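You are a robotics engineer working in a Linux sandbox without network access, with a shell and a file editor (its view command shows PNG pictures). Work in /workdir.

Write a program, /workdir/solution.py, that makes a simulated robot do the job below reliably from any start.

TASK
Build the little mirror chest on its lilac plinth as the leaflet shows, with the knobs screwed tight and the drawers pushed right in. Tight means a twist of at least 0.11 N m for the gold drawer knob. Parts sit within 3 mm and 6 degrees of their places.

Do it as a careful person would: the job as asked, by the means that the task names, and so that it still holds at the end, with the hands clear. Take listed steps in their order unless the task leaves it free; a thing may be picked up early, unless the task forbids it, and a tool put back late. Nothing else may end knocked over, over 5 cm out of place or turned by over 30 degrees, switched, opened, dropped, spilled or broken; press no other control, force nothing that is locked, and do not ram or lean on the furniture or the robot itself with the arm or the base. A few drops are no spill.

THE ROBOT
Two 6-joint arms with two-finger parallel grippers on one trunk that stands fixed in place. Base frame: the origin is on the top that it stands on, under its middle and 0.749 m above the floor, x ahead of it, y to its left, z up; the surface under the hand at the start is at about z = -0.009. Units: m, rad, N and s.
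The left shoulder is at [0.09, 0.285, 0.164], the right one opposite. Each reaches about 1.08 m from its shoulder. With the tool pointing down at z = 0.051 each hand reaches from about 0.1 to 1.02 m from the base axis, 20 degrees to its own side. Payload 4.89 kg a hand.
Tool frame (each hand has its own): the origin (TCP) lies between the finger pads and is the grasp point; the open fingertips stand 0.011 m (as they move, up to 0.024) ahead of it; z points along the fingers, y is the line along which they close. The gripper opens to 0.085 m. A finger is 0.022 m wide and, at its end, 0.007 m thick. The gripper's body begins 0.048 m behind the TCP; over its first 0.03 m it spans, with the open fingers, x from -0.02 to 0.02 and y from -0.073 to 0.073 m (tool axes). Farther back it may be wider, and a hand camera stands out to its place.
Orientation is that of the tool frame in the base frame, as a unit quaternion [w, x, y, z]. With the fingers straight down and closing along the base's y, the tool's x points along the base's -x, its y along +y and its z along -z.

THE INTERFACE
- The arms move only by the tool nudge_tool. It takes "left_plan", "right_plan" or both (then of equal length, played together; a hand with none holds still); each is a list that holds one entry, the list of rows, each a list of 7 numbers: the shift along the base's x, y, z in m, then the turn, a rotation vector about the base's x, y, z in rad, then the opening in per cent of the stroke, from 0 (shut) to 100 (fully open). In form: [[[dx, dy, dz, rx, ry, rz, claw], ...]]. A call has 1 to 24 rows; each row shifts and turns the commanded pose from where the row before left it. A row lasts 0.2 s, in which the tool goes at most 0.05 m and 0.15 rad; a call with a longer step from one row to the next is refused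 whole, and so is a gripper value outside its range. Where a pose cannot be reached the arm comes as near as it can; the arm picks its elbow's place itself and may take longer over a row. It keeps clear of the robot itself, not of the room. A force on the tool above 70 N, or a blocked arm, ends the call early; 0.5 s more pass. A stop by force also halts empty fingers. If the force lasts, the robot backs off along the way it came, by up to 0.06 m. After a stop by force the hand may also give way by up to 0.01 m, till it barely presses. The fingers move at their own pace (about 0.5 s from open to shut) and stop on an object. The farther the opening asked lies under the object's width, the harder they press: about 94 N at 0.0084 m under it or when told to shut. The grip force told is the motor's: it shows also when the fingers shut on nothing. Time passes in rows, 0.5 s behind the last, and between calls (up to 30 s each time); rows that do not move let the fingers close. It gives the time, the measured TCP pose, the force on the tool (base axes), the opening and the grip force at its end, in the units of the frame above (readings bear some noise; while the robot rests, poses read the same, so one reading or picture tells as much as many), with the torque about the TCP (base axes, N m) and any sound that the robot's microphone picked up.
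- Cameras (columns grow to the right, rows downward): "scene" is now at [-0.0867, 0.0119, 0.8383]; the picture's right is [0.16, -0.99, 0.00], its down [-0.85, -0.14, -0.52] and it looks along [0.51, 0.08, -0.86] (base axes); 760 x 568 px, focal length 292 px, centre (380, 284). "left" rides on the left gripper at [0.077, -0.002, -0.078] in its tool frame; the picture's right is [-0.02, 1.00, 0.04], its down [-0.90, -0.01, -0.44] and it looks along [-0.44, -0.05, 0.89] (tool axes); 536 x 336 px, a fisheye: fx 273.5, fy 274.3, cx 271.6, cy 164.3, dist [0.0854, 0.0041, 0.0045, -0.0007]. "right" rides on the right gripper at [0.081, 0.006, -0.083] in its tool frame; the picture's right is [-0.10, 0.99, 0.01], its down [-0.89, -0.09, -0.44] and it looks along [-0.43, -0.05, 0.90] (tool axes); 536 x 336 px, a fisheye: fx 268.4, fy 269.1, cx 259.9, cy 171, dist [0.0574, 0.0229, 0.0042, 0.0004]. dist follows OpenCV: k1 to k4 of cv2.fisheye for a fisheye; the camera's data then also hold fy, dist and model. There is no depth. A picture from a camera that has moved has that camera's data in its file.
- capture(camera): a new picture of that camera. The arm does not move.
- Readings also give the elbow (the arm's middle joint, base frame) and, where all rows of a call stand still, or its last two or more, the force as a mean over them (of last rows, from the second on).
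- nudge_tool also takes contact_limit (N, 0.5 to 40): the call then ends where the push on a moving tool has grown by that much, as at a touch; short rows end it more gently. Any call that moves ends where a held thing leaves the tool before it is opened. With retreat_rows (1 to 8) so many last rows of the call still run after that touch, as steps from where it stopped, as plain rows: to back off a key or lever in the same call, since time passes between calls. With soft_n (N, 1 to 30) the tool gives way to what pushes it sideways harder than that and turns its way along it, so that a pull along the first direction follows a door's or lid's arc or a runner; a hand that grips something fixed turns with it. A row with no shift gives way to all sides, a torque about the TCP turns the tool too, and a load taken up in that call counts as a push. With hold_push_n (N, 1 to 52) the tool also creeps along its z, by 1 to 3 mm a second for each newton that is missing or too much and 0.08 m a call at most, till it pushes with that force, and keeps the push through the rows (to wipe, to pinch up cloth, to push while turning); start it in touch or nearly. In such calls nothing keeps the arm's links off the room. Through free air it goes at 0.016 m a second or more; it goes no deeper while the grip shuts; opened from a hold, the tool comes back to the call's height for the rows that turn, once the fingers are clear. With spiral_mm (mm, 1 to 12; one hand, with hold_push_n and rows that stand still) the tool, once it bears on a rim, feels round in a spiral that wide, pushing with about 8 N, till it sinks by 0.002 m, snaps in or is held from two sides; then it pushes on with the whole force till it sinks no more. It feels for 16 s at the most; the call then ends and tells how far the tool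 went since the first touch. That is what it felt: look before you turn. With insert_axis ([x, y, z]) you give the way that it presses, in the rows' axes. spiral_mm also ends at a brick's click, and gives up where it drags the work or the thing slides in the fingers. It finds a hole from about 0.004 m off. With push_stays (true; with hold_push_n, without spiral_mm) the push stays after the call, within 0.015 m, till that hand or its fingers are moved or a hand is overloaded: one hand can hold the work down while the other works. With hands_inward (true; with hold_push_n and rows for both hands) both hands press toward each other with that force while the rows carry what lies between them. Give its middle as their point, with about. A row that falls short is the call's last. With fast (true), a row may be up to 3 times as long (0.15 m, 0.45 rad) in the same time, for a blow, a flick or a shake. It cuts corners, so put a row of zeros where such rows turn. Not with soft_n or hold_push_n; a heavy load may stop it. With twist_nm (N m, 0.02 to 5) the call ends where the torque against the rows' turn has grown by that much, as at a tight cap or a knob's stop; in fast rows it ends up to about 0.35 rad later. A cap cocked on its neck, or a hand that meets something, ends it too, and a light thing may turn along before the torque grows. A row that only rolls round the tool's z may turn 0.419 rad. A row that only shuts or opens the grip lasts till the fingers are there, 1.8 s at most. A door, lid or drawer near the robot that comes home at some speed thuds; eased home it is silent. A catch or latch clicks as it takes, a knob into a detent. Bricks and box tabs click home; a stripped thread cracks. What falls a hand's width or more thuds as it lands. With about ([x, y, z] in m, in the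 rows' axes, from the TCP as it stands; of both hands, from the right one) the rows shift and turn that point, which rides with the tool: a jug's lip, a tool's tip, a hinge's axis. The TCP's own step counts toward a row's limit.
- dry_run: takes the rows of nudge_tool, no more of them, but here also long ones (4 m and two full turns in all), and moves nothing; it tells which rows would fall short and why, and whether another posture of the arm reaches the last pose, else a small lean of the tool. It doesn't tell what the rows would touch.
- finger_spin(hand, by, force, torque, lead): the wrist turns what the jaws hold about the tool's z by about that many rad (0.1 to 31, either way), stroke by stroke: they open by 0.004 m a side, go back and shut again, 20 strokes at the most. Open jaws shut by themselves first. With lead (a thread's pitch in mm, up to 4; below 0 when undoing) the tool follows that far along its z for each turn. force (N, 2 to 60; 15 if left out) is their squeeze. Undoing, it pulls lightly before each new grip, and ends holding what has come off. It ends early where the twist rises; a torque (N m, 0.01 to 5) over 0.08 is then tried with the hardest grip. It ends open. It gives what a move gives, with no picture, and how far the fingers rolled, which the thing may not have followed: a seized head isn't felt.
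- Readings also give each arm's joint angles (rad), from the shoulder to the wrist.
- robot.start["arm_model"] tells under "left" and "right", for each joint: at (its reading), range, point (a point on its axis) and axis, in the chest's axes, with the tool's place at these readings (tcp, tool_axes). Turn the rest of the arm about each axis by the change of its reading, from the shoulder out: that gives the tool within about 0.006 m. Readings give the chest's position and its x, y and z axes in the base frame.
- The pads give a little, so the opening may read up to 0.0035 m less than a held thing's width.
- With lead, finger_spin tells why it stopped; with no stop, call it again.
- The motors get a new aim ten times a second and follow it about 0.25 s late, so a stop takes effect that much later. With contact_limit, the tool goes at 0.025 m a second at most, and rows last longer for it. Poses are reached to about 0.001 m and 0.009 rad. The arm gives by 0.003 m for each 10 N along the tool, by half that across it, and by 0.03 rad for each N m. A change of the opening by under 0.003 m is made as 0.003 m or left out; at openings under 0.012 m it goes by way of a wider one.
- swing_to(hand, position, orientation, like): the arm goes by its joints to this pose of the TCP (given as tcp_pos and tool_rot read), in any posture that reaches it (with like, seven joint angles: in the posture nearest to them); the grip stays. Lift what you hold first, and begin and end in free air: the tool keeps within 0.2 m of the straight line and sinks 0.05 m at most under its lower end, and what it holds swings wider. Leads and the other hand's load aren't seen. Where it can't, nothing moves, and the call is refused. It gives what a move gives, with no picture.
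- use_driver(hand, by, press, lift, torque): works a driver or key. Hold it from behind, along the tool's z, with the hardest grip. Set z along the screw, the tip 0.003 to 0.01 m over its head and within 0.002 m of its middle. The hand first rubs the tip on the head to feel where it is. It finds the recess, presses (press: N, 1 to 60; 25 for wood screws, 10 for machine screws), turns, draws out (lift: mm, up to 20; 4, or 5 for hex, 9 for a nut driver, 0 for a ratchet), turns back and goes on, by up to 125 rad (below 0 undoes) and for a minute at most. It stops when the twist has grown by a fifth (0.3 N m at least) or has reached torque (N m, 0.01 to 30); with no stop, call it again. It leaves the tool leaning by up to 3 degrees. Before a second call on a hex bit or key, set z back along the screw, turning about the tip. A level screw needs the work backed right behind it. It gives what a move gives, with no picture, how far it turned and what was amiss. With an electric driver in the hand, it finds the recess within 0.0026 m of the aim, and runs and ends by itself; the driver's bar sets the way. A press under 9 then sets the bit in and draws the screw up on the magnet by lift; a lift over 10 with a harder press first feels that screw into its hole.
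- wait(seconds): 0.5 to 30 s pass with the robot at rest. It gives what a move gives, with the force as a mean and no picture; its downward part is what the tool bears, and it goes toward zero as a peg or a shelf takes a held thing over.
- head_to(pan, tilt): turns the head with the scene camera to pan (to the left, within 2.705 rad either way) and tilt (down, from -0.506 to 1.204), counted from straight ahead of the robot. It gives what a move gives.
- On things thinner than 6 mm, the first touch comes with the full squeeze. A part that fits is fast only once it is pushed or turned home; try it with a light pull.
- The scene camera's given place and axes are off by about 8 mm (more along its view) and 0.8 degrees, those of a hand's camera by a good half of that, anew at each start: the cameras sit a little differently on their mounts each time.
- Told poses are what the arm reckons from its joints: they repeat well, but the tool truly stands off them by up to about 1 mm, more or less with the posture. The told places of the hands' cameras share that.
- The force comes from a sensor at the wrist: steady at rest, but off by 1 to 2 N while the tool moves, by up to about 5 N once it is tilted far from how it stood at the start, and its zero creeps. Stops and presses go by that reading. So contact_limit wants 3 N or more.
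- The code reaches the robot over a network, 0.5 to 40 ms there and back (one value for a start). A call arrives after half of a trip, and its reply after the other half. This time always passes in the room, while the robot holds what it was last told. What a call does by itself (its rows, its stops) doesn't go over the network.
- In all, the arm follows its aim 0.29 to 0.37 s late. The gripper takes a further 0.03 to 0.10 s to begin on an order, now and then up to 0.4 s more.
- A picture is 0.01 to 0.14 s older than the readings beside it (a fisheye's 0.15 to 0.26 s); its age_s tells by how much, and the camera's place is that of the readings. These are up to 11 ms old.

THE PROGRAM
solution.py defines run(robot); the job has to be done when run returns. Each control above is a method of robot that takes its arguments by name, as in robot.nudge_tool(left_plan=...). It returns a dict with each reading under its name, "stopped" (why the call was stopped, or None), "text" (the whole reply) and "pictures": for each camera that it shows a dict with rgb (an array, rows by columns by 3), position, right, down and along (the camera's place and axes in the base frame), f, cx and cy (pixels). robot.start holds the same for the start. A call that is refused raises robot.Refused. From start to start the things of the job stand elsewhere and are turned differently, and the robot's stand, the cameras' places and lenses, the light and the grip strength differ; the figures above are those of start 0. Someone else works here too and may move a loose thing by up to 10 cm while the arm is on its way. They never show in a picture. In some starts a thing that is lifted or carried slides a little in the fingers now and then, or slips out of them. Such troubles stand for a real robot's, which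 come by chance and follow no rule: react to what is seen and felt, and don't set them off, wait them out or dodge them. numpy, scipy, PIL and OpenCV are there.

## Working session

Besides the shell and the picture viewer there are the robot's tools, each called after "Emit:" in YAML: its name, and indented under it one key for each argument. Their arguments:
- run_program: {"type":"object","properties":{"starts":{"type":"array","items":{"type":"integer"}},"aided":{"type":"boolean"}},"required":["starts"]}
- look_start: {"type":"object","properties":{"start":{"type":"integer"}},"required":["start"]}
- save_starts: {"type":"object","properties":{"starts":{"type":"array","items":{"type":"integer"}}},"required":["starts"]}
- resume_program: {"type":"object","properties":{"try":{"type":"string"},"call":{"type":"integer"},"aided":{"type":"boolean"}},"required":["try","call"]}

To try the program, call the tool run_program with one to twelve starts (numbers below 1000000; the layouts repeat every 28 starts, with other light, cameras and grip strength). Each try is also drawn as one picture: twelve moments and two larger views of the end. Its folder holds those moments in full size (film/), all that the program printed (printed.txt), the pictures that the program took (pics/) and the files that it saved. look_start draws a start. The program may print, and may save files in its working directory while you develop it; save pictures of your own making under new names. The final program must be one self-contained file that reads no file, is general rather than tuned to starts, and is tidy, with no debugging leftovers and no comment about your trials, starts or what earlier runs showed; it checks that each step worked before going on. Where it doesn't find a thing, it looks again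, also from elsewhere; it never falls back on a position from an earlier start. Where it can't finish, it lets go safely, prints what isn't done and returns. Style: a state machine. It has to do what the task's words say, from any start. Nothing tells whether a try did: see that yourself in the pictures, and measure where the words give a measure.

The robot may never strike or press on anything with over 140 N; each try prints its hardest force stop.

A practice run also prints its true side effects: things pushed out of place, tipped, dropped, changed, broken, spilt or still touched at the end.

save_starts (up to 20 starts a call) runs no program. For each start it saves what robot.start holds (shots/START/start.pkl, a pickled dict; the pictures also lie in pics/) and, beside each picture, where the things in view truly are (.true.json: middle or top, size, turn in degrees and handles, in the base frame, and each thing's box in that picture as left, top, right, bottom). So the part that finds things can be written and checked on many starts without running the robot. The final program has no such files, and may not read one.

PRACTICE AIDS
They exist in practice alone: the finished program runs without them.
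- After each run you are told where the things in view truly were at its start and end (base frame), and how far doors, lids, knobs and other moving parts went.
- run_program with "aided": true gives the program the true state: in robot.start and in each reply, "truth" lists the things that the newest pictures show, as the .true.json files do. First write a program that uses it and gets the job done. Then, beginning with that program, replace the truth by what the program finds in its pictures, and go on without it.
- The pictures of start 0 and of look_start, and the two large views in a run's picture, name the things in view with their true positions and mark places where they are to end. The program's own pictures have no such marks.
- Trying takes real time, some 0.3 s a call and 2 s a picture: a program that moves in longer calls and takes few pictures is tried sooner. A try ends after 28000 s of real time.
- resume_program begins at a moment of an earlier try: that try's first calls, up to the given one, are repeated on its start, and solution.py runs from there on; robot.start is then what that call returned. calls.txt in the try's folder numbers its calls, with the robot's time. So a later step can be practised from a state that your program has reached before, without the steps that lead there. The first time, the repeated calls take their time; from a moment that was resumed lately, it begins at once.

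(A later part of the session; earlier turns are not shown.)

```bash
cd /workdir; cat src/d_arm.py src/e_desk.py
```

```text
# ------------------------------------------------------------------ the arms

class Linkage:
    """Closed-form kinematics of an arm in its elbow-up posture; the left one is a mirror image."""

    JOINTS = [0, 1, 3, 4, 5, 6]
    RADII = np.array([0.075] * 3 + [0.065] * 2 + [0.055] * 7 + [0.065] * 3 + [0.045] * 8 + [0.055] * 9)
    UPPER, LOWER, WRIST = slice(0, 15), slice(15, 23), slice(23, None)
    WRIST_HOUSING = 0.066

    def __init__(self, model, chest):
        points = np.array(model["point"])[self.JOINTS]
        axes = np.array(model["axis"])[self.JOINTS]
        self.low, self.high = np.array(model["range"])[self.JOINTS].T
        self.base = points[0] + chest
        self.mirror = np.array([1, np.sign(axes[0, 2]), 1])
        self.shoulder, self.elbow, _, self.offset = (points[1:5] - points[0]) @ axes[1] * self.mirror[1]
        self.upper, self.lower = norm(np.cross(np.diff(points[1:4], axis=0), axes[1]))
        self.wrist = abs((points[5] - points[4]) @ axes[4])
        self.hand = abs((model["tcp"] - points[4]) @ axes[5])

    def solve(self, tools):
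        """The joint angles for each tool pose, and how far they keep from limits and singularities."""
        x, z = tools[:, :3, 0] * self.mirror, tools[:, :3, 2] * self.mirror
        centre = (tools[:, :3, 3] - self.base) * self.mirror - self.hand * z
        aside = np.arcsin(np.clip(self.offset / norm(centre[:, :2]), 0, 1))
        pan = np.arctan2(centre[:, 1], centre[:, 0]) - aside
        out, across = heading(pan), heading(pan + np.pi / 2)
        link = unit(np.cross(z, across))
        end = centre - self.wrist * link
        u, v = dot(end, out), end[:, 2]
        cosine = (u * u + v * v - self.upper ** 2 - self.lower ** 2) / (2 * self.upper * self.lower)
        bend = np.arccos(np.clip(cosine, -1, 1))
        lift = np.arctan2(u, v) - np.arctan2(self.lower * np.sin(bend), self.upper + self.lower * cosine)
        pitch = lift + bend + np.arctan2(link[:, 2], dot(link, out))
        yaw = np.arccos(np.clip(dot(z, across), -1, 1))
        roll = np.arctan2(-dot(x, np.cross(z, link)), -dot(x, link))
        joints = np.stack([pan, lift, bend, pitch, yaw, roll], 1)
        margins = np.c_[joints - self.low, self.high - joints, bend - 0.4, yaw - 0.4, 2.74 - yaw, 0.85 - aside]
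        return joints, margins.min(1) - 0.05

    def place(self, joints):
        """The tool pose and the middles of the spheres that cover the arm, for each set of angles."""
        pan, lift, bend, pitch, yaw, roll = joints.T[..., None]
        out, across = heading(pan[:, 0]), heading(pan[:, 0] + np.pi / 2)
        elbow = self.upper * (np.sin(lift) * out + np.cos(lift) * EZ)
        end = elbow + self.lower * (np.sin(lift + bend) * out + np.cos(lift + bend) * EZ)
        link = np.cos(lift + bend - pitch) * out - np.sin(lift + bend - pitch) * EZ
        z = np.cos(yaw) * across + np.sin(yaw) * np.cross(across, link)
        x = -np.cos(roll) * link - np.sin(roll) * np.cross(z, link)
        knee = end + self.offset * across
        centre = knee + self.wrist * link
        spheres = ([0 * out - height * EZ for height in (0.12, 0.06, 0)]
                   + [share * self.shoulder * across for share in (0.5, 1)]
                   + [self.shoulder * across + k / 8 * elbow for k in range(1, 8)]
                   + [elbow + share * self.shoulder * across for share in (1, 0.5, 0.1)]
                   + [elbow + self.elbow * across + k / 9 * (end - elbow) for k in range(1, 9)]
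                   + [end + share * self.offset * across for share in (0, 0.5)]
                   + [knee + share * self.wrist * link for share in (-0.15, 0.4)]
                   + [centre + length * z for length in (-0.015, 0.01, 0.035, 0.06, 0.085)])
        x, z, tcp = x * self.mirror, z * self.mirror, (centre + self.hand * z) * self.mirror
        tools = pose(tcp + self.base, np.stack([x, np.cross(z, x), z], -1))
        return tools, np.stack(spheres, 1) * self.mirror + self.base

    def spheres(self, tools):
        return self.place(self.solve(np.reshape(tools, (-1, 4, 4)))[0])[1]

    def sweep(self, start, goal):
        """The tool poses, a row apart, on the straight way in joint space from start to goal."""
        (a, b), _ = self.solve(np.array([start, goal]))
        shares = np.linspace(0, 1, 60)
        fine = self.place(a + shares[:, None] * (b - a))[0]
        lengths, angles = apart(fine[:-1], fine[1:])
        rows = np.r_[0, np.cumsum(np.maximum(lengths / Arm.ROW_LENGTH, angles / Arm.ROW_ANGLE))]
        shares = np.interp(np.linspace(0, rows[-1], int(rows[-1]) + 2)[1:-1], rows, shares)
        return np.array([*self.place(a + shares[:, None] * (b - a))[0], goal])


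class Link:
    """The robot's controls, with the newest readings kept."""

    def __init__(self, robot):
        self.robot, self.readings = robot, dict(robot.start)

    def call(self, control, **arguments):
        try:
            reply = getattr(self.robot, control)(**arguments)
        except self.robot.Refused as refusal:
            raise Trouble(f"{control} was refused: {refusal}") from refusal
        self.readings.update(reply)
        return reply


class Arm:
    """One arm with its gripper. The aim is the commanded pose, the tool the measured one.

    The load is the part in the fingers, the hold its pose in the tool frame and the span its width.
    """

    ROW_LENGTH, ROW_ANGLE, ROWS = 0.044, 0.135, 24
    STROKE = 0.0853
    RESOLUTION = np.array([MM] * 3 + [0.5 * DEG] * 3)

    def __init__(self, link, side):
        self.link, self.side = link, side
        self.linkage = Linkage(link.readings["arm_model"][side], link.readings["chest position"])
        self.aim, self.opening = self.tool, self.STROKE
        self.load, self.hold, self.span, self.busy = None, None, 0.0, False

    def reading(self, name):
        return np.array(self.link.readings[f"{self.side}_{name}"], float)

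    @property
    def tool(self):
        return pose(self.reading("tcp_pos"), Rotation.from_quat(np.roll(self.reading("tool_rot"), -1)).as_matrix())

    @property
    def force(self):
        return self.reading("wrist_force")

    @property
    def width(self):
        return float(self.reading("grip_width"))

    @property
    def joints(self):
        return self.reading("joint angles")[Linkage.JOINTS]

    @property
    def spheres(self):
        return self.linkage.place(self.joints[None])[1][0]

    @property
    def hand(self):
        return hand_at(self.tool, self.width)

    @property
    def lost_load(self):
        return bool(self.load) and self.width < self.span - 2.5 * MM

    def play(self, path, **options):
        """Command the poses of the path, one a row. Tells whether the robot stopped early."""
        path = np.array(path)
        claw = float(np.clip(100 * self.opening / self.STROKE, 0, 100))
        stopped = False
        for first in range(0, len(path), self.ROWS):
            poses = np.array([self.aim, *path[first:first + self.ROWS]])
            rows = [[*row, claw] for row in step_between(poses[:-1], poses[1:]).tolist()]
            stopped = bool(self.link.call("nudge_tool", **{f"{self.side}_plan": [rows]}, **options)["stopped"])
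            self.aim = self.tool if stopped or "hold_push_n" in options else poses[-1]
            if self.load:
                self.load.pose = self.tool @ self.hold
            if self.lost_load:
                raise Trouble(f"the {self.load.kind.name} slipped out of the fingers")
            if stopped:
                break
            distance, angle = apart(self.aim, self.tool)
            if distance > 0.025 or angle > 0.1:
                self.aim = self.tool
                raise Trouble(f"the {self.side} arm fell short of its aim")
        return stopped

    def follow(self, path):
        """Go along a path through free air."""
        if self.play(path):
            raise Trouble(f"the {self.side} arm was stopped on its way: {self.link.readings['stopped']}")

    def line(self, start, goal, pace=1.0):
        distance, angle = apart(start, goal)
        return between(start, goal, 1 + int(max(distance / self.ROW_LENGTH, angle / self.ROW_ANGLE) / pace))

    def glide(self, goal, pace=1.0, **options):
        """Go straight to the goal. Tells whether the robot stopped early."""
        return self.play(self.line(self.aim, goal, pace), **options)

    def rest(self, rows=2):
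        self.follow([self.aim] * rows)

    def nudge(self, step):
        """Shift and turn the tool by six numbers."""
        self.follow([pose(step[:3]) @ turned(step[3:], self.aim[:3, 3]) @ self.aim] * 2)

    def settle(self, goal):
        self.arrive(self.line(self.aim, goal))

    def arrive(self, path):
        """Follow a path through free air, and come as near to its end as the motors' resolution allows."""
        goal = path[-1]
        self.follow([*path, goal])
        for _ in range(2):
            self.aim = self.tool
            error = step_between(self.aim, goal) / self.RESOLUTION
            if np.abs(error).max() < 0.65:
                break
            self.nudge(np.round(error) * self.RESOLUTION)
        self.aim = self.tool
        if apart(self.aim, goal)[0] > 4 * MM:
            raise Trouble(f"the {self.side} arm did not arrive")

    def grip(self, opening):
        before, self.opening = self.opening, min(opening, self.STROKE)
        if self.play([self.aim]):
            self.opening = before
            self.play([self.aim])
            raise Trouble(f"the {self.side} fingers met something")


# ------------------------------------------------------------------ the desk and the ways across it

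WINDOW_SILL = box("white", (-2000, -570), (-78, 0), (130, 210))
CORNER = Shape([box("wall", (-8, 300), 4000, 4000), box("wall", 4000, (-15, 300), 4000), WINDOW_SILL], None)
POLE = Shape([box("grey", (-110, 45), 70, (0, 130)), disc("grey", 120, (-20, 45)), box("grey", (-110, -20), 70, (0, 900))], None)
BASE_PLATE = Shape([box("grey", 200, 200, (-2, 2))], None)
LEAFLET_LEAN = 30 * DEG


class Desk:
    """What is known to stand on and around the desk, and how the arms get past it."""

    FAR, ABOVE_ALL, LOW_COST = 0.03, 0.106, 50
    POSTURES = ((-0.35, 1.2, 0.9), (-0.15, 0.5, 0.35), (0.05, 0.65, 0.75))
    PARKED = np.array([[pan, *posture, np.pi / 2, 0]
                       for posture in POSTURES for pan in (0, 0.5, 1.1, 1.4, 1.65, -0.5, -0.8, -1, -1.3, -1.6)])

    def __init__(self, arms):
        self.arms, self.height, self.things = arms, 0.0, []
        self.fixtures = [Thing(POLE, pose()), *(Thing(BASE_PLATE, pose(arm.linkage.base * [1, 1, 0])) for arm in arms)]
        self.parkings = {arm: arm.linkage.place(self.PARKED[:1])[0] for arm in arms}
        self.chance = np.random.default_rng(0)

    def set_room(self, corner, leaflet):
        self.fixtures[3:] = corner, leaflet
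        for arm in self.arms:
            spots = arm.linkage.place(self.PARKED)[0]
            self.parkings[arm] = np.array([spots[0], *spots[1:][self.clearance(arm, spots[1:], Arm.STROKE) > 0.012]])

    def among(self, things):
        """The desk as it would be with just these things on it."""
        desk = copy.copy(self)
        desk.things = list(things)
        return desk

    def without(self, *things):
        return self.among(thing for thing in self.things if thing not in things)

    def other(self, arm):
        return self.arms[arm is self.arms[0]]

    def clearance(self, arm, tools, width, load=None, beside=None):
        """How far the arm, the hand and its load keep from everything else, for each tool pose.

        load is a thing posed in the tool frame, and beside the other hand (out of the way if left
        out). A pose out of reach counts as -1.
        """
        tools = np.reshape(tools, (-1, 4, 4))
        joints, margins = arm.linkage.solve(tools)
        result = np.full(len(tools), -1.0)
        reached = margins > 0
        if not reached.any():
            return result
        tools, radii = tools[reached], Linkage.RADII
        spheres = arm.linkage.place(joints[reached])[1]
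        own = hand_points(width, load)
        points = apply(tools, own)
        gaps = [points[..., 2] - self.height, (spheres[..., 2] - radii - self.height)[:, Linkage.WRIST]]
        other = self.other(arm)
        things = self.without(arm.load, other.load).things + self.fixtures
        if beside:
            things += [beside, other.load.placed(beside.pose @ other.hold)] if other.load else [beside]
        for thing in things:
            near = thing.gap(tools[:, :3, 3], 1.0) < norm(own).max() + self.FAR
            gap = np.full((len(tools), 1), self.FAR)
            gap[near, 0] = thing.gap(points[near], self.FAR).min(1)
            gaps += [gap, (thing.gap(spheres, 0.11) - radii)[:, 4:]]
        others = other.linkage.spheres(beside.pose) if beside else other.spheres[None, :3]
        few, trunk, wrist, upper = points[:, ::7], slice(0, Linkage.WRIST.start), Linkage.WRIST, Linkage.UPPER
        for a, b, reach in ((few, spheres[:, trunk], 0.028 + radii[trunk]),
                            (few, others, 0.008 + radii[:others.shape[1]]),
                            (spheres, others, 0.017 + radii[:, None] + radii[:others.shape[1]]),
                            (spheres[:, wrist], spheres[:, upper], 0.018 + radii[wrist, None] + radii[upper])):
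            gap = (norm(a[:, :, None] - b[:, None]) - reach).min(2)
            gaps.append(np.minimum(gap, 10 * gap))
        gaps.append(3 * (norm(points - spheres[:, wrist.start, None]) - Linkage.WRIST_HOUSING))
        result[reached] = np.min([gap.min(1) for gap in gaps], 0)
        Desk.last = gaps, things, beside  #!
        return result

    def headroom(self, tools, width, load=None):
        """How high the hand and its load are above the desk, for one tool pose or several."""
        return apply(tools, hand_points(width, load))[..., 2].min(-1) - self.height

    def lifted(self, tool, extra, width, load=None):
        """The pose, raised if need be till hand and load are that far above all loose things."""
        return pose(EZ * max(0.0, self.ABOVE_ALL + extra - self.headroom(tool, width, load))) @ tool

    def route(self, arm, goal, beside):
        """A clear way for the arm, or None. If it can, it goes straight up, across above all things, and down."""
        width, load = max(arm.width, arm.opening), arm.load and arm.load.placed(arm.hold)
        clearance = functools.partial(self.clearance, arm, width=width, load=load, beside=beside)
        stops = np.array([self.lifted(end @ pose(-EZ * back), extra, width, load) for back in (0, 0.08)
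                          for extra in (-1, 0.012, 0.06, 0.135) for end in (arm.aim, goal)])
        count, joints = len(stops), arm.linkage.solve(stops)[0]
        detours = (self.chance.dirichlet([0.4] * 3, 80) @ [*joints[4:6], self.PARKED[0]]
                   + self.chance.normal(size=(80, 6)) * self.chance.uniform(0.05, 0.45, (80, 1)))
        stops = np.vstack([stops, arm.linkage.place(detours)[0]])
        joints, room, index = arm.linkage.solve(stops)[0], clearance(stops), np.arange(len(stops))
        room[0] = max(room[0], 0)
        straight = (np.maximum(index, index[:, None]) < count) & ((index + index[:, None]) % 2 == 0)
        costs = norm((joints[:, None] - joints) * [2, 2, 2, 1, 1, 1]) + 0.05
        costs[(self.headroom(stops, width, load) < self.ABOVE_ALL)[:, None] & ~straight] += self.LOW_COST
        costs[room < np.where(index < count, np.clip(room[index % 2], 0, 0.008), 0.018)] = np.inf
        costs = np.maximum(costs, costs.T)

        @functools.lru_cache(maxsize=None)
        def leg(a, b):
            """The path from one stop to another, and what it really costs."""
            path = (arm.line if straight[a, b] else arm.linkage.sweep)(stops[a], stops[b])
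            if clearance(finer(stops[a], path)).min() < min(room[a], room[b], 0.016) - 0.004:
                return path, np.inf
            high = straight[a, b] or self.headroom(path, width, load).min() >= self.ABOVE_ALL
            return path, costs[a, b] if high else costs[a, b] % self.LOW_COST + self.LOW_COST

        for _ in range(120):
            before, way = csgraph.dijkstra(costs, indices=0, return_predecessors=True)[1], [1]
            while way[0] > 0:
                way.insert(0, before[way[0]])
            if way[0] < 0:
                break
            dearer = next((pair for pair in zip(way, way[1:]) if leg(*pair)[1] > costs[pair] + 1), None)
            if not dearer:
                return np.vstack([leg(*pair)[0] for pair in zip(way, way[1:])])
            alike = [norm(joints - joints[k]) < 0.5 for k in dearer]
            costs += 0.3 * np.outer(*alike) * ~straight
            costs[dearer] = leg(*dearer)[1]
        return None

    def reach(self, arm, goal):
        """Bring the arm to the goal, with the other one giving way if need be; tells whether it can."""
        other = self.other(arm)
        for spot in [other.aim, *([] if other.busy else self.refuges(arm, [goal, arm.aim])[:4])]:
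            path = self.route(arm, goal, hand_at(spot, other.width))
            if path is not None and (spot is other.aim or self.withdraw(other, spot)):
                arm.follow(path)
                return True
        return False

    def travel(self, arm, goal):
        if not (self.reach(arm, goal) or self.reach(arm, self.parkings[arm][0]) and self.reach(arm, goal)):
            no_way(self, arm, goal)  #!
            raise Trouble(f"the {arm.side} arm has no clear way")

    def withdraw(self, arm, spot):
        """Bring the arm to the spot if there is a clear way; tells whether there is."""
        path = self.route(arm, spot, self.other(arm).hand)
        if path is not None and apart(arm.aim, spot)[0] > 0.01:
            arm.follow(path)
        return path is not None

    def back_off(self, arm):
        """Draw the hand back along its fingers, slowly at first, as far as the robot and the room allow."""
        path = arm.aim @ pose(-np.multiply.outer(np.linspace(0, 1, 7)[1:] ** 1.7 * 0.07, EZ))
        gaps = self.among([]).clearance(arm, [arm.aim, *path], arm.width, beside=self.other(arm).hand)
        arm.follow(path[np.minimum.accumulate(gaps[1:]) >= min(gaps[0], 2 * MM)])
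        arm.aim = arm.tool

    def loosen(self, arm):
        """Edge the arm out of a tight spot by small steps."""
        load = arm.load and arm.load.placed(arm.hold)
        for _ in range(6):
            tools = [arm.aim, *arm.aim @ moved(self.chance.uniform(-5, 5, (60, 6)) * Arm.RESOLUTION)]
            best = self.clearance(arm, tools, arm.width, load, self.other(arm).hand).clip(max=0.012).argmax()
            if best == 0:
                break
            arm.follow([tools[best]])

    def refuges(self, arm, tools):
        """The parkings in which the other arm leaves room for these poses, best first."""
        other, tools = self.other(arm), np.reshape(tools, (-1, 4, 4))
        spots, radii = self.parkings[other], np.r_[Linkage.RADII, 0.09]
        own, others = (np.hstack([linkage.spheres(poses), apply(poses, [-0.06 * EZ])])
                       for linkage, poses in ((arm.linkage, tools), (other.linkage, spots)))
        gaps = (norm(own[None, :, :, None] - others[:, None, None]) - radii - radii[:, None])[..., 3:].min((2, 3))
        order = np.argsort(0.004 * norm(other.linkage.solve(spots)[0] - other.joints) - gaps.clip(max=0.1).mean(1))
        clearance = functools.partial(self.among([]).clearance, arm, tools[0], 0.03)
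        return [spots[k] for k in order if gaps[k, 0] > 0.012
                or gaps[k, 0] > -0.03 and clearance(beside=hand_at(spots[k], other.width)) > 5 * MM]

    def make_way(self, arm, tools):
        """Park the other arm where it is least in the way of these poses."""
        any(self.withdraw(self.other(arm), spot) for spot in self.refuges(arm, tools)[:4])


def finer(start, path):
    return np.vstack([between(a, b, 2) for a, b in zip([start, *path], path)])
```

```bash
cat /tmp/bash_jobs.1000/23e91d45c68a/stdout /tmp/bash_jobs.1000/23e91d45c68a/stderr
```

```text
start 0 t 910 calls 604 pics 146 cpu 48 | DRAG drawer drawer  | 1 The chest is built.;
start 1 t 903 calls 600 pics 145 cpu 53 | DRAG rail drawer  | 1 The chest is built.;
start 2 t 917 calls 593 pics 143 cpu 70 | DRAG knob  | 1 The chest is built.;
start 3 t 922 calls 596 pics 144 cpu 92 | drawer DRAG  | 1 The chest is built.;
start 4 t 892 calls 586 pics 144 cpu 47 | DRAG knob  | 1 The chest is built.;
start 5 t 914 calls 589 pics 144 cpu 74 | DRAG knob  | 1 The chest is built.;
start 6 t 872 calls 575 pics 138 cpu 41 | DRAG knob  | 1 The chest is built.;
start 7 t 1003 calls 645 pics 150 cpu 196 | drawer drawer knob DRAG knob  | 1 The chest is built.;
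start 8 t 915 calls 589 pics 144 cpu 58 | DRAG drawer  | 1 The chest is built.;
start 9 t 913 calls 593 pics 144 cpu 56 | DRAG drawer  | 1 The chest is built.;
start 10 t 930 calls 599 pics 145 cpu 106 | drawer DRAG rail  | 1 The chest is built.;
start 39 t 892 calls 594 pics 144 cpu 87 | knob DRAG  | 1 The chest is built.;
start 12 t 925 calls 595 pics 143 cpu 78 | DRAG drawer drawer  | 1 The chest is built.;
start 13 t 935 calls 597 pics 144 cpu 55 | DRAG drawer  | 1 The chest is built.;
start 14 t 957 calls 616 pics 146 cpu 141 | knob knob DRAG drawer  | 1 The chest is built.;
start 15 t 911 calls 596 pics 144 cpu 75 | DRAG knob rail  | 1 The chest is built.;
start 16 t 897 calls 592 pics 144 cpu 40 | DRAG drawer  | 1 The chest is built.;
start 17 t 887 calls 570 pics 140 cpu 39 | DRAG  | 1 The chest is built.;
start 18 t 929 calls 606 pics 144 cpu 44 | DRAG rail drawer  | 1 The chest is built.;
start 19 t 959 calls 612 pics 146 cpu 96 | drawer rail DRAG  | 1 The chest is built.;
start 20 t 911 calls 604 pics 146 cpu 76 | knob DRAG drawer  | 1 The chest is built.;
start 21 t 1000 calls 635 pics 146 cpu 121 | drawer DRAG knob rail  | 1 The chest is built.;
start 22 t 1005 calls 638 pics 149 cpu 120 | drawer rail knob DRAG short  | 1 The chest is built.;
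start 23 t 875 calls 579 pics 143 cpu 44 | DRAG drawer  | 1 The chest is built.;
start 24 t 899 calls 575 pics 137 cpu 63 | DRAG rail  | 1 The chest is built.;
start 25 t 893 calls 569 pics 140 cpu 63 | DRAG  | 1 The chest is built.;
start 26 t 915 calls 609 pics 146 cpu 59 | DRAG knob rail  | 1 The chest is built.;
start 27 t 932 calls 594 pics 144 cpu 76 | rail DRAG  | 1 The chest is built.;

real	18m10.447s
user	34m58.700s
sys	0m13.273s
```

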